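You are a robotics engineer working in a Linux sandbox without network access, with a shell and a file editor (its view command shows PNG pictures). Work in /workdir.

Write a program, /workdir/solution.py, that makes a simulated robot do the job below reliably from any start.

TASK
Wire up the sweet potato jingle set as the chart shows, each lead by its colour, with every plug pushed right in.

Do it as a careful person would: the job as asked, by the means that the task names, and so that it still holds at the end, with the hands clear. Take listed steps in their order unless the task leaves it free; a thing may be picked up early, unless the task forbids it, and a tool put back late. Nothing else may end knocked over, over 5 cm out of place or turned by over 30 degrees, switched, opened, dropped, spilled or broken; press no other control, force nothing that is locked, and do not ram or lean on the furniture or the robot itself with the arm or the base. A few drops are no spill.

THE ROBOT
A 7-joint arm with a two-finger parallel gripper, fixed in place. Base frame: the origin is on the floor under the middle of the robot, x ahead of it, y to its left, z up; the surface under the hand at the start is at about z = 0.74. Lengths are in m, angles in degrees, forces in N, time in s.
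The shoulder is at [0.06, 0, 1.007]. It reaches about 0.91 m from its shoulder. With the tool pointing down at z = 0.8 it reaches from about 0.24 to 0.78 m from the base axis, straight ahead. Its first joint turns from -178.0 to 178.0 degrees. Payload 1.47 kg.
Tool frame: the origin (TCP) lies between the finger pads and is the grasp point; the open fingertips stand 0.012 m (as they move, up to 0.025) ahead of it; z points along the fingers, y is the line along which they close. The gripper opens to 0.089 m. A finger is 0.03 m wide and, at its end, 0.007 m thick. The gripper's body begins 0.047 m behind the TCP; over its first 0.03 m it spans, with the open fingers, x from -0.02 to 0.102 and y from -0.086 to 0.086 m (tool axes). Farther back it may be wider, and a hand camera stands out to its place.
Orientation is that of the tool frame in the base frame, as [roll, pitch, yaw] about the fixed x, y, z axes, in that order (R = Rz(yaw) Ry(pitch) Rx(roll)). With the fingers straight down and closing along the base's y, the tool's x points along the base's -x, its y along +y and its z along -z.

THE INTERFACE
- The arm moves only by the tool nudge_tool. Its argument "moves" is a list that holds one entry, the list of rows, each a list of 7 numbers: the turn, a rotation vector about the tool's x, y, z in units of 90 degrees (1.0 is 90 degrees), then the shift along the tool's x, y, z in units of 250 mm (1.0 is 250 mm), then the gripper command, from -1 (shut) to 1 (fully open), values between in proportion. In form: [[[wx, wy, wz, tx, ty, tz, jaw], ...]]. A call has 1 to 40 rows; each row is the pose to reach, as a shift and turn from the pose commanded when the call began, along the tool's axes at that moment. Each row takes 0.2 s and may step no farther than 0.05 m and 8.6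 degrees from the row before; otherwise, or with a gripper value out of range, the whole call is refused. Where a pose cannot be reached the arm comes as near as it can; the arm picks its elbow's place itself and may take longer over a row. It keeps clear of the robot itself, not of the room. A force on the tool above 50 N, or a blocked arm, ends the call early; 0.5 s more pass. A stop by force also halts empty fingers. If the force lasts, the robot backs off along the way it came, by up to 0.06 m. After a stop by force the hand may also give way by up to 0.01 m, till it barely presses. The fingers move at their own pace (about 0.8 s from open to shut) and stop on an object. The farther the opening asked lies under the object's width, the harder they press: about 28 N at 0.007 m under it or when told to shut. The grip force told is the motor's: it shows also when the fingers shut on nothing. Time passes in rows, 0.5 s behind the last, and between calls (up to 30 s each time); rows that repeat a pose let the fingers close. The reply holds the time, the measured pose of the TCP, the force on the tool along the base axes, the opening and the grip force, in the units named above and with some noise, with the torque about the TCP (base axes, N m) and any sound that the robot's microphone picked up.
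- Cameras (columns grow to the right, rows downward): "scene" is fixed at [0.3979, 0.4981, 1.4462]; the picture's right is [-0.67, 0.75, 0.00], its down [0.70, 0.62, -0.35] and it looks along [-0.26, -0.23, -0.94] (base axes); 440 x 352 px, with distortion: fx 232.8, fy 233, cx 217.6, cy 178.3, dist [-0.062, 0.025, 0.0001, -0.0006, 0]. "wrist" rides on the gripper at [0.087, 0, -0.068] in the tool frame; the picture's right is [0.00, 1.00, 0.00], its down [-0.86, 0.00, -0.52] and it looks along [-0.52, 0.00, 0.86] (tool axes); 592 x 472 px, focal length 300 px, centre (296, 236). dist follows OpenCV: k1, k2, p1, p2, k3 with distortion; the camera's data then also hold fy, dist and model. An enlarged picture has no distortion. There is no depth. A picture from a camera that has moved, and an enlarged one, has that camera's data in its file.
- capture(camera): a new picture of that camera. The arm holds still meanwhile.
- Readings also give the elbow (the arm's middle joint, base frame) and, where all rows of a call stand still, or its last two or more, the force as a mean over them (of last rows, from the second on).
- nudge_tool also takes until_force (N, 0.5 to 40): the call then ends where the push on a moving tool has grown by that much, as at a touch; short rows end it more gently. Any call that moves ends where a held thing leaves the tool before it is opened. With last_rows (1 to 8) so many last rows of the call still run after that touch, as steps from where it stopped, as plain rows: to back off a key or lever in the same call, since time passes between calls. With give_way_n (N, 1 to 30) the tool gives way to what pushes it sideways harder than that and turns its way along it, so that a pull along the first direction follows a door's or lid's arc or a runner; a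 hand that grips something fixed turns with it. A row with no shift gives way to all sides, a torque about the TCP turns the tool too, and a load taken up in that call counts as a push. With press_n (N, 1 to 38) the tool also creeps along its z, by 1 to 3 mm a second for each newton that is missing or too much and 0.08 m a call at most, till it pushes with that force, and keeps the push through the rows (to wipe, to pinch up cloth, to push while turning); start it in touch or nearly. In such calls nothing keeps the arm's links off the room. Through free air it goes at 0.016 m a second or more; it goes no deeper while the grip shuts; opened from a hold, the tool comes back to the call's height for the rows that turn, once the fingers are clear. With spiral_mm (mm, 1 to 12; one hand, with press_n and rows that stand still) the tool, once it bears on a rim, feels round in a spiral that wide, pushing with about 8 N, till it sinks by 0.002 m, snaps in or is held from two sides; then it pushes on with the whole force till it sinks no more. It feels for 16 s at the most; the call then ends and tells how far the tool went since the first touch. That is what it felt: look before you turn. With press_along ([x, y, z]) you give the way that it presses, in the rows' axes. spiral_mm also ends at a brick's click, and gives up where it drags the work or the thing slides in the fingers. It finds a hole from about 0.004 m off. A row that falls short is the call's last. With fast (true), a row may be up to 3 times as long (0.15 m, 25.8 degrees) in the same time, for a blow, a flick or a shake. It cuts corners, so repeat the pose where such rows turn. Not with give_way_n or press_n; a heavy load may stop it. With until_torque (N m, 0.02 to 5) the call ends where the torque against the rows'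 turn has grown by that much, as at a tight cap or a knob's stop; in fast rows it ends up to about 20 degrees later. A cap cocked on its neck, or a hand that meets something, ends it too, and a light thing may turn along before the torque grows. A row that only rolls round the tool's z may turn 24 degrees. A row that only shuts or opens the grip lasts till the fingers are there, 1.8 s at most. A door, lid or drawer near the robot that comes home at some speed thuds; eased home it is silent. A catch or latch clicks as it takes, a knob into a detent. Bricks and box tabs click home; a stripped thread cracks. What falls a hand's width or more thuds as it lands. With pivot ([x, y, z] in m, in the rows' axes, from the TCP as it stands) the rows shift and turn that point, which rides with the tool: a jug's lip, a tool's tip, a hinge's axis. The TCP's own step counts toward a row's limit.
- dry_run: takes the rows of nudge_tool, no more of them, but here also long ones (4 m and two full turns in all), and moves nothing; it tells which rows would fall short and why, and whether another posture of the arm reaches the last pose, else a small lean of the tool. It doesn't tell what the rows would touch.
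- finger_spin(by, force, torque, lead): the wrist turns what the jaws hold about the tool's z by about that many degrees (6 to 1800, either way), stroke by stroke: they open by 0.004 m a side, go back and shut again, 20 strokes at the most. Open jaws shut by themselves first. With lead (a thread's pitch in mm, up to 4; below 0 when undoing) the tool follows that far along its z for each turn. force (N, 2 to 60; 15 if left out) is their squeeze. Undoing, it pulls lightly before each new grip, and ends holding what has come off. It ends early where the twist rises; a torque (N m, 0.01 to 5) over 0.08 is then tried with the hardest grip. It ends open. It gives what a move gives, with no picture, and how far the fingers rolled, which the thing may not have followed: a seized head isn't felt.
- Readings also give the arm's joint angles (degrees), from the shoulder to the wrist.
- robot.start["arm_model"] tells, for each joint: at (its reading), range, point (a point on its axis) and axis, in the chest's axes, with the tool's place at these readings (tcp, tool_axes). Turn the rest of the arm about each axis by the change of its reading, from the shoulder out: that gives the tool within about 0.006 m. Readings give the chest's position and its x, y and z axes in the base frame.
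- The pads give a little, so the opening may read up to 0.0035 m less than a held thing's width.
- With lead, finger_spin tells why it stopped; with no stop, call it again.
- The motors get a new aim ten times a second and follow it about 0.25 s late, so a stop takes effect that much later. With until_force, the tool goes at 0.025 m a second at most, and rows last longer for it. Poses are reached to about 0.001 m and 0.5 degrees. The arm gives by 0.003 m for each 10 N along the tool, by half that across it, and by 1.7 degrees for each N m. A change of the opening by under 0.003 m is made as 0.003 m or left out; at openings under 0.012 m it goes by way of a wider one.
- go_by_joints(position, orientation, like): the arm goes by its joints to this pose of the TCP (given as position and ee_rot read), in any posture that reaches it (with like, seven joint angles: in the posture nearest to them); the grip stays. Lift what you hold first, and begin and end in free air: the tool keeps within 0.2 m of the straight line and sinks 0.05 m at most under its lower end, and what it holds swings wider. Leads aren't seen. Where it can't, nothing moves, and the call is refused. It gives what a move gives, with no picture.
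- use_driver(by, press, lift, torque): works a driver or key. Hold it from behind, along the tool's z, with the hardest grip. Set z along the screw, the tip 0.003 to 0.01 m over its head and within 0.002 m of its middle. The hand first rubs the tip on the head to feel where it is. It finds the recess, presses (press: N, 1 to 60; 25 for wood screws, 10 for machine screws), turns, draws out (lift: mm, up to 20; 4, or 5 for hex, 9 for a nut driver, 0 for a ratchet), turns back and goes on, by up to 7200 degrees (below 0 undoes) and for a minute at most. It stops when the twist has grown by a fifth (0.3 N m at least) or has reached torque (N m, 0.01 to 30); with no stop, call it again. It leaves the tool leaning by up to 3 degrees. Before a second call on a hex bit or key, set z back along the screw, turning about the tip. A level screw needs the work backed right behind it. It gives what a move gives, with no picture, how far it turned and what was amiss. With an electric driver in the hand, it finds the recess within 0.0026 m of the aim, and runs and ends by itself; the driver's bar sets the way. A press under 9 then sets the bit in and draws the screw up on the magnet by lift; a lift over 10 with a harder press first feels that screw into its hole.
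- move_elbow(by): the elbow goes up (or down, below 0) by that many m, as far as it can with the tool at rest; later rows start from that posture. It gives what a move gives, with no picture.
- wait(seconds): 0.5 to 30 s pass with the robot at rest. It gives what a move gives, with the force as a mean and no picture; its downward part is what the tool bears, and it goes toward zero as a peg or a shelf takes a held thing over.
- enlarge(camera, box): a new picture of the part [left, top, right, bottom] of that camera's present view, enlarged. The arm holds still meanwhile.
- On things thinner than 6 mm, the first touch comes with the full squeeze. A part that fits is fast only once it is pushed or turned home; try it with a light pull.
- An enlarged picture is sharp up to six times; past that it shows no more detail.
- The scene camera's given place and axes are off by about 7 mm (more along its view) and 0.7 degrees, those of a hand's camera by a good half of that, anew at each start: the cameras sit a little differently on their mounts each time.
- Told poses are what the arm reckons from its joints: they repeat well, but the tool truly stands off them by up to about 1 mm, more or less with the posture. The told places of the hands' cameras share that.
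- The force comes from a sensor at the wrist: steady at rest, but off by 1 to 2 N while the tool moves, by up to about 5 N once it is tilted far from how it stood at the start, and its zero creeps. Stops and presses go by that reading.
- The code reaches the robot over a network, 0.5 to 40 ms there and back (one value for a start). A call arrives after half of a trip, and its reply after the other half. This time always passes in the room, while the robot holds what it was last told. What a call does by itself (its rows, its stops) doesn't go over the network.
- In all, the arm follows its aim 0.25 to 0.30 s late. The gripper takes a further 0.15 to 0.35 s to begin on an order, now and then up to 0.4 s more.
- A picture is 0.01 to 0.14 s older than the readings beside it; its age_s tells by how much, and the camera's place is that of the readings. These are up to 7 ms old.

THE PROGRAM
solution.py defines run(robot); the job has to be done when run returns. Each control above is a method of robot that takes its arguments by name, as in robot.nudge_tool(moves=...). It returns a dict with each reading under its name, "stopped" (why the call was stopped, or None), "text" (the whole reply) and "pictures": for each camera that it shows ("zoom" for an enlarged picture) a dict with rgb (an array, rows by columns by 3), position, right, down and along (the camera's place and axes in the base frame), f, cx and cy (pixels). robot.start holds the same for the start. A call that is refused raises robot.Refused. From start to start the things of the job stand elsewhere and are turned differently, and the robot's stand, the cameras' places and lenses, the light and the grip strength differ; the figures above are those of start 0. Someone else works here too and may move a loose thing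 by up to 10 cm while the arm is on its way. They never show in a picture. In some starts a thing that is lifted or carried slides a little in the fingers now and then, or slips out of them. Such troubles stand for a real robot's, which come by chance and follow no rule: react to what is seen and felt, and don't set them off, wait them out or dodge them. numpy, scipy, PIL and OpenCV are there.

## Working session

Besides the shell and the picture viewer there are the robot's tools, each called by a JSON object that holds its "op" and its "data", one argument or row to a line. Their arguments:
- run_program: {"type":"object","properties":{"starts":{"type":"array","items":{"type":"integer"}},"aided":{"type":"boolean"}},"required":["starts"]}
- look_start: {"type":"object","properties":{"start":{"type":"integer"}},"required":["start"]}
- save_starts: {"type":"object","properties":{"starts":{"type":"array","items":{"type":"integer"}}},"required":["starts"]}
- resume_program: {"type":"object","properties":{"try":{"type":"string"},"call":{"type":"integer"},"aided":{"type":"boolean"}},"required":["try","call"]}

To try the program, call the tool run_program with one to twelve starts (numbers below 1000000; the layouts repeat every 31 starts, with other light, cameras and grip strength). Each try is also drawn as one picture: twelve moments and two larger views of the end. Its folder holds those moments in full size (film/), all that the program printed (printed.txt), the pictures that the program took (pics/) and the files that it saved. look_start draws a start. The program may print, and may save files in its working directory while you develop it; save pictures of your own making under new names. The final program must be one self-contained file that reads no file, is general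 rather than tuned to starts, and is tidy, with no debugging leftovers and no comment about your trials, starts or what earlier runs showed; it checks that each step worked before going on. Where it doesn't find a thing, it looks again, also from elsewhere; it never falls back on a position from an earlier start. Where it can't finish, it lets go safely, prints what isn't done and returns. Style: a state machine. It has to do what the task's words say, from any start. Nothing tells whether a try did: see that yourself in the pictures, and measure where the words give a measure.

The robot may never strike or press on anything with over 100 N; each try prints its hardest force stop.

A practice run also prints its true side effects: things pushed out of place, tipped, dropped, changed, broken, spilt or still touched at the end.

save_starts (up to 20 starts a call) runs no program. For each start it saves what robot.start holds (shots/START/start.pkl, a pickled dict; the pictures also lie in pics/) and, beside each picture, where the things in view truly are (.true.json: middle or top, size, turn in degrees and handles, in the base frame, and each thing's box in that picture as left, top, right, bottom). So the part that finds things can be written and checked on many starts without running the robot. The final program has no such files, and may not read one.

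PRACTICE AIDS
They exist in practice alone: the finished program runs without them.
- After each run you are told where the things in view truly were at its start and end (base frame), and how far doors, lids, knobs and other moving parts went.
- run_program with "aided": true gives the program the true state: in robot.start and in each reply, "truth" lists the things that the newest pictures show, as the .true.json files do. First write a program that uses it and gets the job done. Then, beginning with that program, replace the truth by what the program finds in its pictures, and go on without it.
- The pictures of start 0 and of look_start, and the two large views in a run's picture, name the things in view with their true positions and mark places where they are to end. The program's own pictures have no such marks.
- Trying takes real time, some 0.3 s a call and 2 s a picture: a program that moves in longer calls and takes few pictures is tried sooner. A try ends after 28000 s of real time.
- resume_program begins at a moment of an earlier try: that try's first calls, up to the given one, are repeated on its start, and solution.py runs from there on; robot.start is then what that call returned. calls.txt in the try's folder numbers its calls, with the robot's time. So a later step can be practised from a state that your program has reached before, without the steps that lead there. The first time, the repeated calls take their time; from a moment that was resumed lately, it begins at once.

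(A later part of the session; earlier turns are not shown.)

View /tmp/m.png

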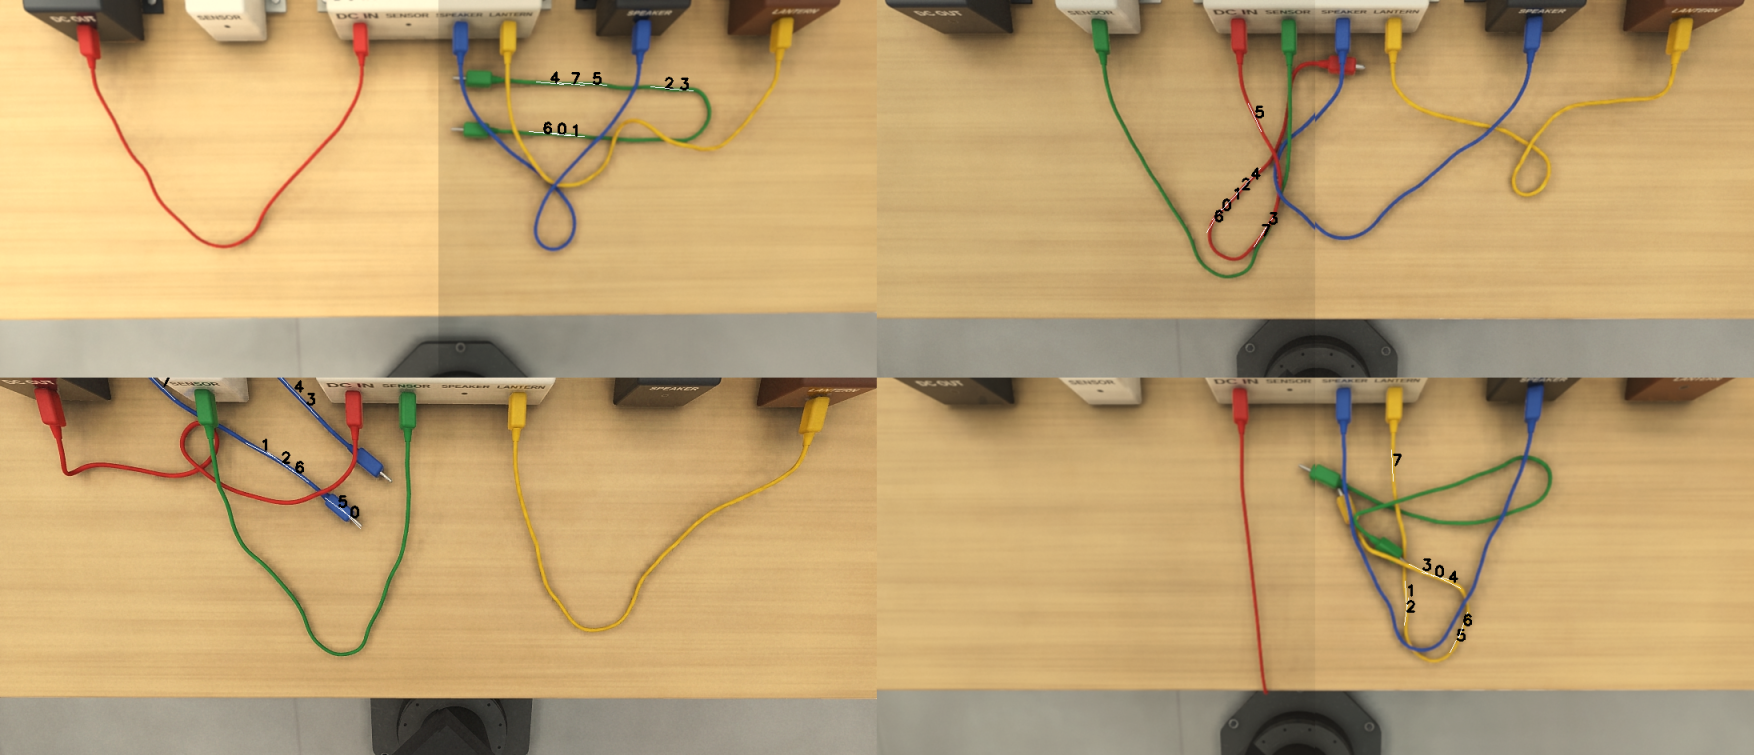

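```bash
cd /workdir && wc -l src/*.py && cat src/10_common.py src/50_hand.py
```

```text
  214 src/10_common.py
   67 src/20_calibration.py
  130 src/30_units.py
   80 src/32_sockets.py
  174 src/40_plugs.py
  147 src/50_hand.py
  209 src/60_planning.py
  506 src/70_job.py
 1527 total
"""Wires up the jingle set: each lead goes from its unit to the player, as the chart shows.

Headings are in degrees about the vertical. The hand's heading is the way its camera looks, which
is also the way that a held plug points; its lean tips the fingers toward that heading.
"""
from dataclasses import dataclass, field

import cv2
import numpy as np
from scipy import ndimage
from scipy.optimize import least_squares
from scipy.spatial.transform import Rotation

UP = np.array([0.0, 0.0, 1.0])
FLIP = np.array([-1.0, 1.0, -1.0])
TABLE_Z = 0.74
SOCKET_Z = TABLE_Z + 0.034
LYING_Z = TABLE_Z + 0.007
CARRY_Z = TABLE_Z + 0.105
FREE_Z = TABLE_Z + 0.2
HIGH_Z = TABLE_Z + 0.32
HANGING_Z = TABLE_Z + 0.6
LEAD_SPAN = 0.48
SOCKET_PITCH = 0.0475
UNIT_DEPTH = 0.08
BARREL_RING = 0.00375
JACK_RING = 0.00275
COLOURS = ("red", "green", "blue", "yellow")
CHART_ROWS = ("battery", "sensor", "speaker", "lantern")
TALL_PARTS = {"sensor": [(0.038, 0.075, 0.028, 0.152)], "speaker": [(0.036, 0.08, 0.037, 0.152)],
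              "lantern": [(0.028, 0.13, 0.05, 0.18), (0.042, 0.12, 0.04, 0.225)],
              "player": [(0.14, 0.3, 0.3, 0.27)]}
MOST_TRIES = 24

SHOULDER = np.array([0.06, 0.0, 1.007])
UPPER_ARM, FOREARM, FOREARM_CRANK = 0.2977, 0.3512, 12.75
WRIST_BACK, WRIST_OFFSET = 0.247, 0.076
LONGEST_SPAN, WIDEST_TURN = 0.64, 173.0

FULL_OPENING = 0.0888
FINGER_TIP = 0.025
FINGER_HALF = 0.016
FINGER_ROOM = 0.007
CAMERA_IN_TOOL = np.array([0.0866, -0.0004, -0.0669])
CAMERA_TILT = 31.16
CAMERA_AXES = Rotation.from_euler("YZ", [-CAMERA_TILT, 90.0], degrees=True).as_matrix()

BODY_HALF = np.array([0.0138, 0.0069, 0.0069])
BODY_ROUND = 0.0028
SLEEVE_END = -0.024
CABLE_RADIUS = 0.002
NOSE_FREE = 0.003
AIMING_GAP = 0.028
HARDEST_PUSH = 38.0
PIN_LENGTH = {"red": 0.0095, "yellow": 0.0095, "green": 0.014, "blue": 0.014}
FLAT_SPREAD = (5, 5, 0.01, 0.01, 0.01, 10)
TIPPED_SPREAD = (5, 5, 0.01, 10, 8, 10)
SEATED_SPREAD = (5, 1, 0.05, 10, 0.3, 1)
WOOD = np.array([205.0, 170.0, 115.0])


# ---------------------------------------------------------------- geometry

def way(heading):
    angle = np.radians(heading)
    return np.array([np.cos(angle), np.sin(angle), 0.0])


def heading_of(vector):
    return float(np.degrees(np.arctan2(vector[1], vector[0])))


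def wrap(angle):
    return (angle + 180.0) % 360.0 - 180.0


def at_height(point, z):
    return np.array([point[0], point[1], z])


def flat_distance(a, b):
    return float(np.hypot(a[0] - b[0], a[1] - b[1]))


def frame(heading, pitch=0.0, roll=0.0):
    """Axes (ahead, left, up) of a thing with that heading, its nose raised by pitch."""
    return Rotation.from_euler("ZYX", [heading, -pitch, roll], degrees=True).as_matrix()


def angles_of(axes):
    return Rotation.from_matrix(axes).as_euler("ZYX", degrees=True) * [1.0, -1.0, 1.0]


def tool_axes(angles):
    return frame(*angles) * FLIP


def grid(*axes):
    return np.stack(np.meshgrid(*axes, indexing="ij"), -1).reshape(-1, len(axes)).astype(float)


# ---------------------------------------------------------------- pictures

def sample(image, uv, outside=np.nan):
    """Values of a float image at pixel places of any shape (..., 2)."""
    uv = np.asarray(uv, np.float32)
    flat = uv.reshape(-1, uv.shape[-2] if uv.ndim > 1 else 1, 2)
    values = cv2.remap(image, flat[..., 0], flat[..., 1], cv2.INTER_LINEAR,
                       borderMode=cv2.BORDER_CONSTANT, borderValue=(outside,) * 4)
    return values.reshape(uv.shape[:-1] + image.shape[2:])


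def ramp(value, low, high):
    return np.clip((value - low) / (high - low), 0.0, 1.0).astype(np.float32)


class View:
    """A picture with its camera. mount is the camera's error (mm, degrees) in its own axes."""

    def __init__(self, picture, mount=np.zeros(6), gain=np.ones(3)):
        self.rgb = picture["rgb"].astype(np.float32) * np.asarray(gain, np.float32)
        self.f = picture["f"]
        self.centre = np.array([picture["cx"], picture["cy"]]) - 0.5
        u, _, v = np.linalg.svd(np.column_stack([picture[k] for k in ("right", "down", "along")]))
        self.told = np.array(picture["position"], float), u @ v
        self.tool_axes = self.told[1] @ CAMERA_AXES.T
        self.tcp = self.told[0] - self.tool_axes @ CAMERA_IN_TOOL
        self.maps = {}
        self.picture, self.mount, self.gain = picture, mount, gain  #dev
        self.set_mount(mount)

    def set_mount(self, mount):
        position, axes = self.told
        self.position = position + axes @ mount[:3] * 1e-3
        self.axes = axes @ Rotation.from_rotvec(mount[3:], degrees=True).as_matrix()

    def project(self, points):
        local = (np.asarray(points) - self.position) @ self.axes
        return local[..., :2] / np.maximum(local[..., 2:], 1e-3) * self.f + self.centre

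    def rays(self, uv):
        flat = (np.asarray(uv, float) - self.centre) / self.f
        return np.concatenate([flat, np.ones_like(flat[..., :1])], -1) @ self.axes.T

    def on_plane(self, uv, point, normal):
        rays = self.rays(uv)
        return self.position + rays * ((point - self.position) @ normal / (rays @ normal))[..., None]

    def on_level(self, uv, z):
        return self.on_plane(uv, UP * z, UP)

    def look_up(self, name, points, outside=np.nan):
        return sample(self.map(name), self.project(points), outside)

    def behind_fingers(self, points):
        """Which points the wide open fingers may hide."""
        slope = (self.project(points) - self.centre) / self.f
        return (slope[..., 1] > 0.1) & (np.abs(slope[..., 0]) > 0.3)

    def map(self, name):
        """How much each pixel looks like the named stuff, from 0 to 1."""
        if name not in self.maps:
            self.maps[name] = self._make_map(name)
        return self.maps[name]

    def _make_map(self, name):
        if name == "grey":
            return self.rgb.mean(2) / 255.0
        if name == "finger":
            return ramp(cv2.GaussianBlur(self.rgb.max(2), (0, 0), 0.7), 120, 70)
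        if name == "table":
            return cv2.medianBlur(np.uint8(self.map("wood") * 255), 11) / np.float32(255)
        if name == "lead":
            return np.max([self.map(colour) for colour in COLOURS], 0)
        r, g, b = cv2.split(cv2.GaussianBlur(self.rgb, (0, 0), 0.7))
        total = r + g + b + 20.0
        warm = (r - b) / total
        if name == "red":
            return ramp((r - g - np.abs(g - b)) / total, 0.08, 0.26)
        if name == "green":
            return ramp((g - np.maximum(r, b)) / total, 0.02, 0.16)
        if name == "blue":
            return ramp((b - np.maximum(r, g)) / total, 0.02, 0.18) * ramp(b - r, 10, 30)
        if name == "yellow":
            return ramp((np.minimum(r, g) - b) / total, 0.14, 0.24)
        if name == "wood":
            return (ramp(warm, 0.125, 0.15) * ramp(total, 170, 230) * ramp((r - g) / total, 0.17, 0.13)
                    * (1 - self.map("lead")))
        if name == "white":
            return ramp(warm, 0.15, 0.125) * ramp(total, 220, 280) * (1 - self.map("lead"))
        if name == "black":
            return ramp(total, 260, 200) * ramp((r - g) / total, 0.13, 0.08)
        return ramp(total, 320, 260) * ramp((r - g) / total, 0.09, 0.14)  # brown


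def wood_gain(rgb):
    """Colour gains that give the table its usual colour, or None where no table shows."""
    rgb = rgb.reshape(-1, 3)
    r, g, b = rgb.T
    wood = (r > g * 1.02) & (r < g * 1.45) & (g > b * 1.15) & (g < b * 2.0) & (r > 80)
    return WOOD / np.median(rgb[wood], 0) if wood.mean() > 0.05 else None


def find_edges(inside, rgb, uv, normals, reach):
    """Offsets along the normals to where the inside map ends; NaN where no such edge is."""
    steps = np.arange(-reach - 3.0, reach + 3.01, 0.5)
    places = uv[:, None] + normals[:, None] * steps[:, None]
    profile = sample(inside, places)
    falls = (profile[:, :-1] >= 0.5) & (profile[:, 1:] < 0.5) & (np.abs(steps[:-1]) <= reach)
    nearest = np.argmin(np.where(falls, np.abs(steps[:-1] + 0.25), np.inf), 1)
    slope = (np.diff(np.nan_to_num(sample(rgb, places)), axis=1) ** 2).sum(2)
    weight = slope ** 2 * (np.abs(np.arange(len(steps) - 1) - nearest[:, None]) <= 5) + 1e-9
    offsets = (weight * (steps[:-1] + 0.25)).sum(1) / weight.sum(1)
    return np.where(falls.any(1) & np.isfinite(profile).all(1), offsets, np.nan)


# ---------------------------------------------------------------- the hand

def radial(position):
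    return heading_of(position - SHOULDER)


def wrist_heading(position, heading):
    """The heading as the wrist counts it at that place: its stop lies on the way out from the shoulder."""
    return radial(position) + (heading - radial(position)) % 360.0


def posture(position, angles):
    """The span from shoulder to wrist and the last joint's angle at that pose, with the elbow on top."""
    x, y, z = tool_axes(angles).T
    outward = way(radial(position))
    for _ in range(8):
        wrist = position - WRIST_BACK * z - WRIST_OFFSET * outward - SHOULDER
        span = np.linalg.norm(wrist)
        bend = np.arccos(np.clip((span ** 2 + FOREARM ** 2 - UPPER_ARM ** 2) / (2 * span * FOREARM), -1, 1))
        forearm = frame(heading_of(wrist), np.degrees(np.arcsin(wrist[2] / span) - bend) - FOREARM_CRANK)[:, 0]
        outward = forearm - z * (forearm @ z)
        outward /= np.linalg.norm(outward)
    upright = radial(position) + 180.0 - angles[0]
    return span, upright + wrap(heading_of([outward @ x, -outward @ y]) - upright)


def within_reach(position, angles):
    span, turn = posture(position, angles)
    return span < LONGEST_SPAN and abs(turn) < WIDEST_TURN


def tilt_of(angles):
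    return Rotation.from_matrix(frame(*angles) @ frame(angles[0]).T).as_rotvec(degrees=True)


def camera_pose(target, heading, dip, distance):
    """The pose from which the camera looks down by dip at the target, as near that heading as can be."""
    for change in (0, -6, 6, -12, 12, -20, 20):
        angles = np.array([heading + change, 90.0 - dip - CAMERA_TILT, 0.0])
        position = target - tool_axes(angles) @ (CAMERA_IN_TOOL + CAMERA_AXES[:, 2] * distance)
        angles[0] = wrist_heading(position, angles[0])
        if within_reach(position, angles):
            break
    return position, angles


class Hand:
    """Moves the tool to places with angles (heading, lean, roll), and takes pictures."""

    def __init__(self, robot):
        self.robot = robot
        self.mount, self.gain = np.zeros(6), np.ones(3)
        self.opening, self.heard_snap = FULL_OPENING, False
        self.whole = robot.capture(camera="wrist")["pictures"]["wrist"]
        self._read(robot.start)

    def _call(self, control, **arguments):
        """Uses a control that moves the arm; tells whether it ran to its end."""
        try:
            reply = control(**arguments)
        except self.robot.Refused:
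            note("!! refused", arguments.keys())  #dev
            return False
        self._read(reply)
        return not reply["stopped"] and "out of reach" not in reply["text"]

    def _read(self, reply):
        self.heard_snap |= "heard: snap" in reply.get("text", "")
        self.position, self.force = np.array(reply["position"], float), np.array(reply["force"], float)
        self.width, self.joints = reply["width"], np.array(reply["joint angles"], float)
        self.axes = Rotation.from_euler("xyz", reply["ee_rot"], degrees=True).as_matrix()
        self.angles = angles_of(self.axes * FLIP)
        counted = radial(self.position) + 180.0 - self.joints[6]
        self.angles[0] = counted + wrap(self.angles[0] - counted)

    def heading_at(self, place):
        """The heading nearest to the present one that the wrist can hold with ease at that place."""
        return float(np.clip(self.angles[0], radial(place) + 20, radial(place) + 340))

    def _rows(self, position, angles, shares):
        jaw = float(np.clip(2 * self.opening / FULL_OPENING - 1, -1, 1))
        start, end = (np.r_[tilt_of(pose), pose[0]] for pose in (self.angles, angles))
        rows = []
        for share in shares:
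            *tilt, heading = start + (end - start) * share
            axes = Rotation.from_rotvec(tilt, degrees=True).as_matrix() @ tool_axes([heading])
            turn = Rotation.from_matrix(self.axes.T @ axes).as_rotvec(degrees=True)
            shift = (position - self.position) @ self.axes * share
            rows.append([*map(float, turn / 90.0), *map(float, shift / 0.25), jaw])
        return rows

    def move(self, position=None, angles=None, step=0.04, hold=0, **options):
        """Goes in a straight line, turning evenly; tells whether nothing stopped it."""
        position = self.position if position is None else np.asarray(position, float)
        angles = self.angles if angles is None else np.asarray(angles, float)
        for _ in range(8):
            turn = np.linalg.norm(tilt_of(angles) - tilt_of(self.angles) + UP * (angles[0] - self.angles[0]))
            count = 1 + int(max(np.linalg.norm(position - self.position) / step, turn / 7.5))
            shares = np.minimum(np.arange(1, count + hold + 1) / count, 1.0)
            if not self._call(self.robot.nudge_tool, moves=[self._rows(position, angles, shares[:40])], **options):
                break
            if len(shares) <= 40:
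                return True
        return False

    def settle(self, position, angles):
        """Comes down gently on a near pose; tells how far off it ends."""
        self.move(position + UP * 0.018, angles, step=0.015, hold=1)
        for _ in range(2):
            self.move(position, angles, step=0.003, hold=2, until_force=5)
            if np.linalg.norm(position - self.position) < 0.001:
                break
        return np.linalg.norm(position - self.position)

    def straighten(self, position, angles):
        """Rises and goes to a high pose by the joints, so that the elbow ends on top."""
        if self.position[2] < HIGH_Z - 0.01:
            self.move(at_height(self.position, HIGH_Z))
        orientation = Rotation.from_matrix(tool_axes(angles)).as_euler("xyz", degrees=True)
        like = [radial(position), 0.0, 0.0, 110.0, 0.0, 70.0, float(np.clip(posture(position, angles)[1], -175, 175))]
        if not self._call(self.robot.go_by_joints, position=position.tolist(), orientation=orientation.tolist(),
                          like=like):
            self.move(angles=(radial(self.position) + 180.0, 0.0, 0.0))

    def set_opening(self, opening):
        rows = 3 + int(abs(opening - self.width) / 0.02)
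        self.opening = opening
        self.move(hold=rows)

    def look(self, box=None):
        if box is None:
            picture = self.robot.capture(camera="wrist")["pictures"]["wrist"]
        else:
            picture = self.robot.enlarge(camera="wrist", box=[int(edge) for edge in box])["pictures"]["zoom"]
        return View(picture, self.mount, self.gain)

    def look_at(self, point, size):
        """An enlarged picture of about that width round a point."""
        whole = self.whole
        limits = np.array(whole["rgb"].shape[1::-1], float)
        local = ((point - self.position) @ self.axes - CAMERA_IN_TOOL) @ CAMERA_AXES - self.mount[:3] * 1e-3
        scale = whole["f"] / max(local[2], 0.03)
        half = limits / 2 * np.clip(size * scale / limits[0], 1 / 6, 1)
        centre = np.clip(local[:2] * scale + [whole["cx"], whole["cy"]], half, limits - half)
        return self.look([*(centre - half), *(centre + half)])
```

```bash
cd /workdir && cat src/60_planning.py
```

```text
# ---------------------------------------------------------------- planning

HAND_POINTS = np.concatenate([
    grid((-0.016, 0.016), (-0.024, 0.0, 0.024), (0.024, 0.01, -0.01, -0.03)),
    grid((-0.012, 0.012), (-0.031, 0.031), (0.012, 0.0, -0.015)),
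    grid((-0.02, 0.0, 0.02), np.linspace(-0.062, 0.062, 7), (-0.045, -0.07, -0.1)),
    grid((0.045, 0.07, 0.102), (-0.02, 0.0, 0.02), (-0.055, -0.095)),
    grid((-0.063, -0.04), (-0.018, 0.0, 0.018), (-0.088, -0.12)),
    grid((-0.04, 0.0, 0.04), (-0.04, 0.0, 0.04), (-0.13, -0.16, -0.19, -0.22))])


def clearance(units, position, angles):
    """How near the hand at that pose comes to the units."""
    points, nearest = position + HAND_POINTS @ tool_axes(angles).T, []
    for unit in units.values():
        local = unit.local(points)
        boxes = [(0.0, UNIT_DEPTH, unit.width / 2, 0.065), (0.03, 0.05, unit.width / 2 + 0.025, 0.005)]
        for front, back, half, top in boxes + TALL_PARTS.get(unit.name, []):
            beyond = np.maximum([front, -half, -1.0] - local, local - [back, half, top])
            nearest.append((np.linalg.norm(np.maximum(beyond, 0), axis=1) + np.minimum(beyond.max(1), 0)).min())
    return min(nearest)


def finger_clearance(plug, position, angles):
    """How near the half open fingers at that pose come to a plug."""
    places = np.linspace(SLEEVE_END, BODY_HALF[0], 10)
    local = (np.array([plug.along(x) for x in places]) - position) @ tool_axes(angles)
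    beyond = np.maximum(np.c_[np.abs(local[:, :2]), local[:, 2]] - [FINGER_HALF, 0.026, FINGER_TIP], 0.0)
    return (np.linalg.norm(beyond, axis=1) - np.where(places > -BODY_HALF[0], BODY_HALF[1], CABLE_RADIUS)).min()


@dataclass
class Socket:
    """A socket and the colour of the lead that belongs in it."""
    unit: Unit
    index: int
    colour: str
    filled: bool = False
    snapped: bool = False
    roll: float = 0.0

    def __post_init__(self):
        self.mouth = self.unit.socket(self.index)
        self.stances = self.find_stances()

    @property
    def inward(self):
        return way(self.unit.heading)

    def plug(self, gap=0.0, roll=0.0):
        """A plug in line with the socket, its body that far from the face."""
        return Plug(self.colour, self.mouth - self.inward * (BODY_HALF[0] + gap), frame(self.unit.heading, 0, roll))

    def gap(self, plug):
        return (self.mouth - plug.along(BODY_HALF[0])) @ self.inward

    def pose(self, held, gap, roll, heading):
        """The hand's pose, near that heading, that lines the held plug up with the socket."""
        plug = self.plug(gap, roll)
        axes = plug.axes @ held.axes.T
        angles = angles_of(axes * FLIP)
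        angles[0] = heading + wrap(angles[0] - heading)
        return plug.centre - axes @ held.centre, angles

    def find_stances(self):
        """Heading, lean and roll for each way round that the wrist can turn to this socket, the easiest first."""
        options = grid(np.arange(self.unit.lean, 35, 2), np.arange(-28, 29, 4))
        costs = 2 * options[:, 0] + np.abs(options[:, 1]) + options[:, 1] ** 2 / 40
        straight, stances = radial(self.mouth) + wrap(self.unit.heading - radial(self.mouth)), {}
        for lean, roll in options[np.argsort(costs)]:
            for heading in {straight, straight + 360.0} - set(stances):
                if (not stances or abs(roll) <= 20) and all(
                        within_reach(*self.pose(usual_hold(lean), gap, roll, heading)) for gap in (-0.01, 0.04)):
                    stances[heading] = heading, lean, roll
        return list(stances.values())


@dataclass
class Lead:
    """A lead with its two sockets: first that of its unit, then that of the player."""
    colour: str
    sockets: list
    tries: int = 0
    misses: int = 0
    landings: list = field(default_factory=list)

    @property
    def seated(self):
        return [socket for socket in self.sockets if socket.filled]

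    @property
    def empty(self):
        return [socket for socket in self.sockets if not socket.filled]

    @property
    def is_open(self):
        return bool(self.empty) and self.tries < MOST_TRIES and all(socket.stances for socket in self.sockets)

    @property
    def outward(self):
        """The way along the row from the player to the lead's unit."""
        return way(heading_of(self.sockets[0].mouth - self.sockets[1].mouth))

    def stance_for(self, plug):
        """The stance at the next socket; with the other end seated, the one that twists the lead least."""
        socket = self.empty[0]
        if not self.seated:
            return socket.stances[0]
        sense = np.sign((self.seated[0].mouth - socket.mouth) @ way(socket.unit.heading + 90))
        start = grip_pose(plug, socket.unit.lean)[1][0]
        return min(socket.stances, key=lambda stance: abs(stance[0] - start - 60 * sense))

    def course(self):
        """Points along the V in which the lead will lie once it is plugged in."""
        ends = [socket.mouth - socket.inward * 0.05 for socket in self.sockets]
        sag = np.sqrt(max((LEAD_SPAN - 0.08) ** 2 - flat_distance(*ends) ** 2, 0.0)) / 2
        return np.concatenate([np.linspace(end, np.mean(ends, 0) - self.sockets[0].inward * sag, 20) for end in ends])


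def usual_hold(lean, above=0.0015):
    """A plug in the tool's axes, held by its rear so that the fingers end that far above its underside."""
    axes = tool_axes([0.0, lean])
    corners = np.array([[-FINGER_HALF, 0, FINGER_TIP], [FINGER_HALF, 0, FINGER_TIP]]) @ axes.T
    tcp = [BODY_HALF[0] - NOSE_FREE - corners[:, 0].max(), 0.0, above - BODY_HALF[2] - corners[:, 2].min()]
    return Plug("", np.zeros(3), np.eye(3)).seen_from(np.array(tcp), axes)


def grip_pose(plug, lean, above=0.0015):
    """The hand's pose that takes a lying plug so; askew where the wrist's stop is in the way."""
    heading, pitch, _ = angles_of(plug.axes)
    for askew in (0, -4, 4, -8, 8, -12, 12):
        angles = np.array([heading + askew, lean + pitch, 0.0])
        position = plug.centre - tool_axes(angles) @ usual_hold(lean, above).centre
        position[2] = max(position[2], TABLE_Z + above + finger_drop(angles))
        angles[0] = wrist_heading(position, angles[0])
        if within_reach(position, angles):
            break
    return position, angles


def finger_drop(angles):
    """How far the fingers reach down from the TCP."""
    return np.abs(tool_axes(angles)[2]) @ [FINGER_HALF, FINGER_HALF, FINGER_TIP]


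class Table:
    """What lies on a part of the table, as some views from one place show it."""

    def __init__(self, views, plan, units):
        self.views, self.plan = views, plan
        self.depth = -units["player"].local(plan.points)[..., 0]
        open_ground = self.depth > -0.02
        for unit in units.values():
            open_ground &= ~unit.covers(plan.points)
        self.leads = {colour: mean_seen(plan.layers(views, colour, LYING_Z)) * open_ground for colour in COLOURS}
        self.wood = mean_seen(plan.layers(views, "table", TABLE_Z)) > 0.5
        self.edge_depth = np.percentile(np.r_[self.depth[self.wood], 0.0], 99.5)

    def shown_at(self, point):
        """Where a raised point shows in the plan."""
        return self.views[0].on_level(self.views[0].project(point), LYING_Z)

    def lead_at(self, colour, points):
        return sample(self.leads[colour], ((points - self.plan.corner) / self.plan.cell)[..., 1::-1], 0.0)

    def loose_plugs(self, colour, filled):
        """The plugs of that colour, but for those in the filled sockets."""
        seated = [self.shown_at(socket.plug().centre) for socket in filled]
        plugs = spot_plugs(self.plan, self.leads[colour], colour)
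        return [plug for plug in plugs if all(flat_distance(plug.centre, s) > 0.015 for s in seated)][:2 - len(seated)]

    def cover(self, plug, ahead, left, colours=COLOURS):
        """The area in square mm that leads cover in a rectangle beside a plug."""
        points = grid(np.arange(*ahead, 0.001), np.arange(*sorted(left), 0.001), [0.0]) @ frame(plug.heading).T
        return float(np.any([self.lead_at(colour, plug.centre + points) > 0.3 for colour in colours], 0).sum())

    def crowding(self, plug):
        """How much of other leads lies on a plug, and how much of any where the fingers go."""
        finger = BODY_HALF[1] + np.array([0.004, FINGER_ROOM + 0.01])
        return (self.cover(plug, (-0.022, 0.013), (-0.001, 0.0015), set(COLOURS) - {plug.colour}),
                sum(self.cover(plug, (-0.022, 0.014), side * finger) for side in (1, -1)))

    def others(self, colour):
        return np.max([self.leads[other] for other in COLOURS if other != colour], 0)

    def pinch_places(self, colour):
        """Straight pieces of a cable with room for the fingers, the best first, each given as a plug."""
        plan, own, others = self.plan, np.minimum(self.leads[colour], 0.5), self.others(colour)
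        best, headings = np.zeros_like(own), np.zeros_like(own)
        for heading in range(0, 180, 10):
            ahead, aside = np.abs(plan.offsets(0.04, heading))
            clutter = (mean_under(own, (ahead < 0.02) & (aside > 0.007) & (aside < 0.022))
                       + mean_under(others, (ahead < 0.028) & (aside < 0.025)))
            score = mean_under(own, (ahead < 0.02) & (aside < 0.0015)) / (1 + 30 * clutter)
            headings[score > best] = heading
            best = np.maximum(best, score)
        best *= (0.5 + ramp(self.depth, 0.05, 0.12)) * (self.depth < self.edge_depth - 0.01)
        while best.max() > 0.04:
            centre = plan.best(best) + UP * LYING_Z
            yield Plug(colour, centre, frame(headings.ravel()[np.argmax(best)]))
            best *= plan.distance(centre) > 0.015

    def bare_spot(self, colour, cost):
        """A place for a plug that is clear of the other leads, of the units and of the edge, and costs little."""
        room = ndimage.distance_transform_edt(self.others(colour) < 0.3) * self.plan.cell
        astray = np.maximum(0.0, np.maximum(0.11 - self.depth, self.depth - self.edge_depth + 0.08))
        return self.plan.best(np.minimum(room, 0.06) - astray - cost) + UP * LYING_Z
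```

```bash
cd /workdir && sed -n 1,420p src/70_job.py
```

```text
# ---------------------------------------------------------------- the job

class Job:
    """The state machine. Each state is a method that returns the next state, or None at the end."""

    def __init__(self, robot):
        self.hand = Hand(robot)
        self.middle = way(heading_of(self.hand.position)) * 0.47
        self.units, self.leads, self.awkward_places = {}, [], []
        self.table = self.lead = self.socket = self.plug = self.held = self.stance = None
        self.above, self.idle_force, self.taken_anew = 0.0, np.zeros(3), False

    @property
    def sockets(self):
        return [socket for lead in self.leads for socket in lead.sockets]

    # -- getting about

    def before_units(self, position, distance, z):
        """The place at height z that is nearest to position and at least that far before the units."""
        player = self.units["player"]
        return at_height(position - way(player.heading) * max(0.0, player.local(position)[0] + distance), z)

    def travel(self, position, angles):
        """Takes the empty hand to a pose, over whatever stands in the way."""
        hand = self.hand
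        height = max(position[2], TABLE_Z + 0.13)
        while self.units and height < TABLE_Z + 0.3 and 0.02 > min(
                clearance(self.units, at_height(place, height), turned)
                for place, turned in zip(np.linspace(hand.position, position, 20), np.linspace(hand.angles, angles, 20))):
            height += 0.02
        if height > hand.position[2] + 0.01 and hand.position[2] < TABLE_Z + 0.25:
            hand.move(at_height(hand.position, min(height, TABLE_Z + 0.25)))
        over = at_height(position, height if position[2] < TABLE_Z + 0.25 else position[2])
        if not hand.move(over, angles, hold=1) or abs(hand.joints[2]) > 35:
            hand.straighten(at_height(position, max(over[2], HIGH_Z)), angles)
        return np.linalg.norm(hand.position - position) < 0.003 or hand.move(position, angles, hold=1)

    # -- learning the scene

    def find_leads(self):
        hand, start = self.hand, heading_of(self.middle)
        hand.move(at_height(hand.position, TABLE_Z + 0.38))
        for swing in (0, 50, -50, 100, -100):
            bearing = start + swing
            for _ in range(4):
                self.travel(*camera_pose(at_height(way(bearing) * 0.45, TABLE_Z), bearing + 180, 83, 0.5))
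                gain = wood_gain(hand.look().rgb / hand.gain)
                if gain is None:
                    break
                hand.gain = gain
                middle = middle_of_leads(hand.look(), Plan(way(bearing) * 0.47, 0.45, 0.002))
                if middle is None:
                    break
                self.middle = middle
                note("middle", self.middle)  #dev
                if abs(wrap(heading_of(self.middle) - bearing)) < 10:
                    return self.calibrate
                bearing = heading_of(self.middle)
        return self.finish

    def calibrate(self):
        hand, bearing = self.hand, heading_of(self.middle)
        for shift, turn in ((8, 270), (-8, 90), (20, 270), (-20, 90)):
            hand.opening = FULL_OPENING
            self.travel(at_height(frame(shift) @ self.middle * 0.95, TABLE_Z + 0.1), (bearing + turn, -10, 0))
            shots = [(hand.look((86, 136, 506, 472)), hand.width)]
            hand.set_opening(0.014)
            shots.append((hand.look((206, 230, 386, 374)), hand.width))
            mount = fit_mount(shots)
            note("mount", mount)  #dev
            if mount is not None:
                hand.mount, hand.opening = mount, FULL_OPENING
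                return self.survey
        return self.finish

    def survey(self):
        bearing, views = heading_of(self.middle), []
        for spots in (((-3, -30), (8, -10), (28, 5)), ((40, 20), (-15, -40)), ((20, -20), (-25, -45))):
            for place, heading in spots:
                self.travel(at_height(way(bearing + place) * 0.43, TABLE_Z + 0.29), (bearing + 360 + heading, 24, 0))
                views.append(self.hand.look())
                keep("u", views[-1])  #dev
            units = find_units(views, bearing)
            if len(units) == len(jingle_set()):
                self.units = units
                row = units["battery"].face + units["sensor"].face - units["speaker"].face - units["lantern"].face
                for unit in units.values():
                    unit.heading = heading_of(row) - 90.0
                if all(self.measure(units[unit.name]) for unit in jingle_set()):
                    return self.study_chart
        return self.finish

    def measure(self, unit):
        face, heading = unit.face, unit.heading
        for turn, dip, reach in ((0, 35, 0.022), (-15, 30, 0.03), (15, 45, 0.03)):
            unit.face, unit.heading = face, heading
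            self.travel(*camera_pose(face, heading + turn, dip, 0.25))
            found = refine_unit(self.hand.look_at(face, unit.width + 0.08), unit, min(reach, 0.09 / len(unit.rings)))
            keep(unit.name, face=face, heading=heading, mount=self.hand.mount, gain=self.hand.gain); note(unit.name, found, unit.face, round(unit.heading, 1))  #dev
            if found:
                return True
        return False

    def study_chart(self):
        player = self.units["player"]
        chart = player.face + way(player.heading) * 0.21 + UP * 0.07
        for turn, dip in ((0, 32), (-10, 40), (10, 25), (20, 35)):
            self.travel(*camera_pose(chart, player.heading + turn, dip, 0.42))
            colours = read_chart(self.hand.look_at(chart, 0.4), player)
            keep("chart", mount=self.hand.mount, gain=self.hand.gain); note("chart", colours)  #dev
            if colours:
                self.leads = [Lead(colour, [Socket(self.units[name], 0, colour), Socket(player, index, colour)])
                              for index, (name, colour) in enumerate(zip(CHART_ROWS, colours))]
                return self.choose
        return self.finish

    # -- choosing and taking a plug

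    def overlook(self):
        """Takes the open hand to where its camera sees the table from the units to the near edge."""
        hand, player = self.hand, self.units["player"]
        target = at_height(player.face - way(player.heading) * 0.3, TABLE_Z)
        dip = np.degrees(np.arccos(np.clip(0.46 - target @ way(player.heading), 0.07, 0.25) / 0.52))
        pose = camera_pose(target, player.heading + 180, dip, 0.52)
        if hand.position[2] < HIGH_Z:
            hand.move(self.before_units(hand.position, 0.15, HIGH_Z))
        hand.straighten(*pose)
        hand.opening = FULL_OPENING
        hand.move(*pose, hold=4)

    def is_awkward(self, place):
        """Whether taking hold has failed at that place."""
        return any(flat_distance(place, known) < 0.012 for known in self.awkward_places)

    def has_room(self, position, angles):
        seated = [finger_clearance(socket.plug(), position, angles) for socket in self.sockets if socket.filled]
        return within_reach(position, angles) and min([clearance(self.units, position, angles)] + seated) > 0.003

    def options(self, lead):
        """Ways to go on with one lead: their cost, plug and first state."""
        yield 60 - 25 * lead.misses * len(lead.seated), None, self.unplug if lead.seated else self.tug
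        plugs = self.table.loose_plugs(lead.colour, lead.seated)
        for plug in plugs:
            on_top, beside = self.table.crowding(plug)
            left = sum((plug.centre - other.centre) @ plug.axes[:, 1] for other in plugs)
            would_twist = left * (lead.outward @ way(self.units["player"].heading + 90)) < 0
            note("option", lead.colour, plug.centre, round(plug.heading), "s%.2f" % plug.score, on_top, beside, would_twist, self.has_room(*grip_pose(plug, lead.stance_for(plug)[1])))  #dev
            if not self.is_awkward(plug.centre) and self.has_room(*grip_pose(plug, lead.stance_for(plug)[1])):
                yield min(2 * on_top, 25) + min(beside / 10, 20) + 5 * would_twist, plug, self.inspect

    def rank(self, lead, options):
        """The cost of taking up a lead now: high where it would bury the plugs of another."""
        if lead.seated:
            return -200.0
        burial = 0.0
        for colour in set(options) - {lead.colour}:
            rooms = [min(flat_distance(plug.centre, point) for point in lead.course())
                     for _, plug, _ in options[colour] if plug is not None]
            burial += np.interp(max(rooms, default=1.0), (0.02, 0.055), (20.0, 0.0))
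        at_edge = self.table.leads[lead.colour][np.abs(self.table.depth - self.table.edge_depth) < 0.035].sum()
        note("rank", lead.colour, round(burial), round(at_edge))  #dev
        return burial - min(at_edge / 10, 15)

    def choose(self):
        leads, player = [lead for lead in self.leads if lead.is_open], self.units["player"]
        if not leads:
            return self.review
        self.overlook()
        views = [self.hand.look(box) for box in ((0, 20, 320, 276), (272, 20, 592, 276))]
        for view in views: keep("t", view, units={k: (u.face, u.heading) for k, u in self.units.items()})  #dev
        self.table = Table(views, Plan(player.face - way(player.heading) * 0.17, 0.48, 0.0015), self.units)
        options = {lead.colour: sorted(self.options(lead), key=lambda option: option[0]) for lead in leads}
        self.lead = min(leads, key=lambda lead: self.rank(lead, options) + options[lead.colour][0][0] + 2 * lead.tries)
        _, self.plug, state = options[self.lead.colour][0]
        self.socket, self.taken_anew = self.lead.empty[0], False
        self.lead.tries += 1
        self.lead.misses += 1
        return state

    def inspect(self):
        hand, guess = self.hand, self.plug
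        self.travel(*camera_pose(guess.centre, radial(guess.centre) + 180, 88, 0.3))
        view = hand.look_at(guess.centre, 0.16)
        keep("top_" + guess.colour, view)  #dev
        near = Table([view], Plan(guess.centre, 0.08, 0.001), self.units)
        plugs = near.loose_plugs(guess.colour, self.lead.seated)
        if not plugs:
            return self.leave
        plug, found = fit_lying(view, min(plugs, key=lambda plug: flat_distance(plug.centre, guess.centre)))
        on_top, beside = near.crowding(plug)
        report("top", plug, found, on_top, beside)  #dev
        if found < 0.55 or on_top > 5 or flat_distance(plug.centre, guess.centre) > 0.012:
            return self.leave
        self.plug, self.above = Plug(plug.colour, plug.centre, frame(plug.heading)), 0.005 if beside > 5 else 0.0015
        self.stance = self.lead.stance_for(self.plug)
        note("stance", self.socket.unit.name, self.stance)  #dev
        return self.grasp

    def grasp(self):
        hand = self.hand
        position, angles = grip_pose(self.plug, self.stance[1], self.above)
        hand.opening = 2 * (BODY_HALF[1] + FINGER_ROOM)
        if not (self.has_room(position, angles) and self.travel(position + UP * 0.045, angles)):
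            return self.leave
        view = hand.look_at(self.plug.centre, 0.09)
        keep("hov_" + self.plug.colour, view)  #dev
        plug, found = fit_lying(view, self.plug)
        report("hover", plug, found)  #dev
        plug.axes = frame(self.plug.heading, angles_of(plug.axes)[1])
        position, angles = grip_pose(plug, self.stance[1], self.above)
        if (found < 0.6 or flat_distance(plug.centre, self.plug.centre) > 0.005 or abs(angles[0] - hand.angles[0]) > 30
                or not self.has_room(position, angles) or hand.settle(position, angles) + self.above > 0.008):
            return self.leave
        hand.set_opening(0.0)
        if abs(hand.width - 2 * BODY_HALF[1]) > 0.0013:
            return self.leave
        centre = plug.seen_from(hand.position, hand.axes).centre * [1, 0, 1]
        self.held = Plug(plug.colour, centre, usual_hold(self.stance[1]).axes)
        return self.lift

    def leave(self):
        """Leaves a plug that can't be taken as it lies."""
        self.awkward_places.append(self.plug.centre)
        return self.let_go

    def let_go(self):
        """Opens a little and rises gently, giving in to any loop that hangs on the fingers."""
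        hand, pull = self.hand, np.zeros(3)
        if hand.opening == 0.0:
            hand.set_opening(hand.width + 2 * FINGER_ROOM)
        for _ in range(8):
            if hand.position[2] > FREE_Z - 0.01:
                break
            hand.move(self.before_units(hand.position + pull, 0.1, FREE_Z), step=0.02, until_force=4)
            pull = np.clip(hand.force * 0.015, -0.05, 0.05)
        return self.choose

    # -- moving a lead

    def glide(self, position, angles=None):
        """Takes what is held to a pose; tells whether it got there without a snag or a slip."""
        return self.hand.move(position, angles, step=0.02, until_force=7) and self.hand.width > CABLE_RADIUS

    def lift(self):
        """Draws the pin from under whatever may lie across it, and lifts the plug."""
        hand = self.hand
        back = hand.position - way(hand.angles[0]) * 0.02 + UP * 0.005
        if self.has_room(back, hand.angles):
            self.glide(back)
        if not self.rise():
            return self.put_down
        return self.carry if self.lead.seated else self.hoist

    def rise(self):
        position = self.hand.position
        return self.glide(position + UP * 0.02) and self.glide(self.before_units(position, 0.1, CARRY_Z))

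    def hang(self, turn):
        """Raises the lead till it hangs free of the others, and turns the wrist that far from its stop."""
        player = self.units["player"]
        place = player.face - way(player.heading) * 0.15
        bearing = radial(place)
        return (self.glide(at_height(place, HANGING_Z - 0.2), (self.hand.heading_at(place), 0.0, 0.0))
                and self.glide(at_height(place, HANGING_Z), (bearing + turn, 30 * np.cos(np.radians(turn)), 0.0)))

    def hoist(self):
        """Hangs a lead from its first plug and sets the other one down in the open, within reach of the player."""
        hand, table, lead, mouth = self.hand, self.table, self.lead, self.socket.mouth
        if not self.hang(25 if self.stance[0] < radial(mouth) + 180 else 335):
            return self.lay_out
        peek(self, "turned")  #dev
        cost = np.maximum(np.abs(table.plan.distance(mouth) - 0.34) - 0.05, 0.0) + 0.1 * np.abs(table.depth - 0.18)
        cost += (table.plan.points - mouth) @ lead.outward > 0
        for place in lead.landings:
            cost += np.maximum(0.06 - table.plan.distance(place), 0.0)
        spot = table.bare_spot(lead.colour, cost)
        lead.landings.append(spot)
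        note("! spot", self.units["player"].local(spot))  #dev
        position, angles = self.lined_up(AIMING_GAP)
        end = self.before_units(position, 0.12, LYING_Z)
        rise = np.sqrt(max(LEAD_SPAN ** 2 - flat_distance(end, spot) ** 2, 0.04))
        over = spot + way(hand.angles[0]) * 0.04 - way(heading_of(end - spot)) * 0.03 + UP * LEAD_SPAN
        if self.glide(over) and self.glide(end + UP * rise, angles):
            peek(self, "laid")  #dev
            return self.carry
        return self.lay_out

    def carry(self):
        position, angles = self.lined_up(AIMING_GAP)
        over = position - self.socket.inward * 0.005 + UP * 0.025
        if all(self.glide(place, angles) for place in (self.before_units(position, 0.1, CARRY_Z), over, position)):
            if not self.lead.seated: peek(self, "there")  #dev
            return self.aim
        return self.put_down

    def lower_at(self, place):
        """Slackens the lead in hand, takes it to a place as far as it follows, and lowers it to the table."""
        hand = self.hand
        if hand.width > CABLE_RADIUS:
            slack = self.before_units(hand.position, 0.1, min(hand.position[2], CARRY_Z))
            hand.move(slack, step=0.02, until_force=20)
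            self.glide(at_height(place, CARRY_Z), (hand.heading_at(place), 0.0, 0.0))
            hand.move(at_height(hand.position, TABLE_Z + 0.005 + finger_drop(hand.angles)), step=0.004, until_force=8)
        return self.let_go

    def put_down(self):
        return self.lower_at(self.table.bare_spot(self.lead.colour, 0.2 * self.table.plan.distance(self.hand.position)))

    def lay_out(self):
        """Lowers a hanging lead aslant, so that its ends come to lie stretched out before the units."""
        hand, player = self.hand, self.units["player"]
        end = at_height(player.face - way(player.heading) * 0.16 + self.lead.outward * 0.3, CARRY_Z)
        if hand.width > CABLE_RADIUS and hand.position[2] > FREE_Z:
            hand.move(hand.position - UP * 0.08, step=0.02)
            self.glide(end, (hand.heading_at(end), 0.0, 0.0))
        return self.lower_at(hand.position)

    # -- freeing a lead

    def tug(self):
        """Takes a lead whose plugs can't be taken by its cable, to lay it on top of the others."""
        hand, colour = self.hand, self.lead.colour
        grips = ((piece, grip_pose(side, lean, 0.0005)) for piece in self.table.pinch_places(colour)
                 if not self.is_awkward(piece.centre) for lean in (0, -15, 15) for side in (piece, piece.turned_round()))
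        piece, pose = next(((piece, pose) for piece, pose in grips if self.has_room(*pose)), (None, None))
        if piece is None:
            self.awkward_places.clear()
            return self.choose
        position, angles = pose
        note("! tug", colour, self.units["player"].local(piece.centre), angles)  #dev
        self.awkward_places.append(piece.centre)
        hand.opening = 2 * (CABLE_RADIUS + FINGER_ROOM)
        if not self.travel(position + UP * 0.06, angles):
            return self.let_go
        view = hand.look_at(piece.centre, 0.09)
        keep("tug_" + colour, view)  #dev
        aside = cable_offset(view, piece)
        note("! aside", aside)  #dev
        if aside is None or not self.has_room(position + aside, angles) or hand.settle(position + aside, angles) > 0.012:
            return self.let_go
        hand.set_opening(0.0)
        if hand.width > CABLE_RADIUS and self.rise():
            self.hang(180)
        return self.lay_out

    def take_seated(self, gap, farther_back):
        """Takes hold of the plug that stands that far out of the socket; tells whether that worked."""
        hand, socket = self.hand, self.socket
        self.stance = min(socket.stances, key=lambda stance: abs(stance[2] - socket.roll))
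        hold = usual_hold(self.stance[1])
        self.held = Plug(socket.colour, hold.along(farther_back), hold.axes)
        position, angles = self.lined_up(gap)
        hand.opening = 2 * (BODY_HALF[1] + FINGER_ROOM)
        if not (self.travel(self.before_units(position, 0.1, FREE_Z), angles)
                and hand.move(position + UP * 0.04 - socket.inward * 0.01, angles, step=0.02)
                and hand.settle(position, angles) < 0.004):
            return False
        hand.heard_snap, self.idle_force = False, hand.force
        hand.set_opening(0.0)
        return abs(hand.width - 2 * BODY_HALF[1]) < 0.003

    def unplug(self):
        """Pulls out the seated end of a lead whose other end can't be taken, to hang the lead anew."""
        self.socket = self.lead.seated[0]
        if not self.take_seated(0.0, 0.0):
            return self.let_go
        if not self.hand.move(*self.lined_up(AIMING_GAP), step=0.003, hold=1) or self.check_hold() is None:
            self.hand.heard_snap = self.socket.snapped
            return self.release
        self.socket.filled = False
        self.socket = self.lead.empty[0]
        self.stance = self.socket.stances[0]
        return self.hoist if self.rise() else self.put_down

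    # -- plugging in

    def lined_up(self, gap):
        heading, _, roll = self.stance
        return self.socket.pose(self.held, gap, roll, heading)

    def held_gap(self):
        return self.socket.gap(self.held.placed_at(self.hand.position, self.hand.axes))

    def check_hold(self):
        """Looks how the plug sits in the fingers; gives the view, or None where the plug sits badly."""
        hand = self.hand
        view = hand.look_at(self.held.placed_at(hand.position, hand.axes).along(0.012), 0.075)
        keep("held_" + self.held.colour, view, held=(self.held.centre, self.held.axes), mouth=self.socket.mouth)  #dev
        plug, found = fit_held(view, self.held.placed_at(view.tcp, view.tool_axes))
        report("held", plug, found)  #dev
        if found < 0.4 or hand.width < 0.01:
            return None
        self.held = plug.seen_from(view.tcp, view.tool_axes)
        return view

    def aim(self):
        hand, socket = self.hand, self.socket
        hand.move(hold=1)
        view = self.check_hold()
        if view is None:
            return self.put_down
        mouth = find_ring(view, socket.mouth, socket.unit.heading, socket.unit.rings[socket.index], 0.004, 0.0064)
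        note("! ring", np.round(find_ring.dbg, 1), None if mouth is None else ((mouth - socket.mouth) @ frame(socket.unit.heading) * 1e3).round(1))  #dev
        if mouth is not None:
            socket.mouth = mouth
        return self.enter if self.has_room(*self.lined_up(0.007)) else self.put_down

    def enter(self):
        """Brings the pin into the socket, feeling for it where the pin meets the face."""
        hand, socket, pin = self.hand, self.socket, PIN_LENGTH[self.socket.colour]
        hand.heard_snap, self.idle_force = False, hand.force
        if hand.move(*self.lined_up(pin + 0.003), step=0.004, hold=2, until_force=5):
            hand.move(*self.lined_up(0.0), step=0.002, until_force=5)
        self.trace("touch")  #dev
        if self.held_gap() > pin - 0.0025:
            hand.move(hold=3, press_n=10, press_along=[*map(float, socket.inward @ hand.axes)], spiral_mm=5)
            self.trace("spiral")  #dev
```

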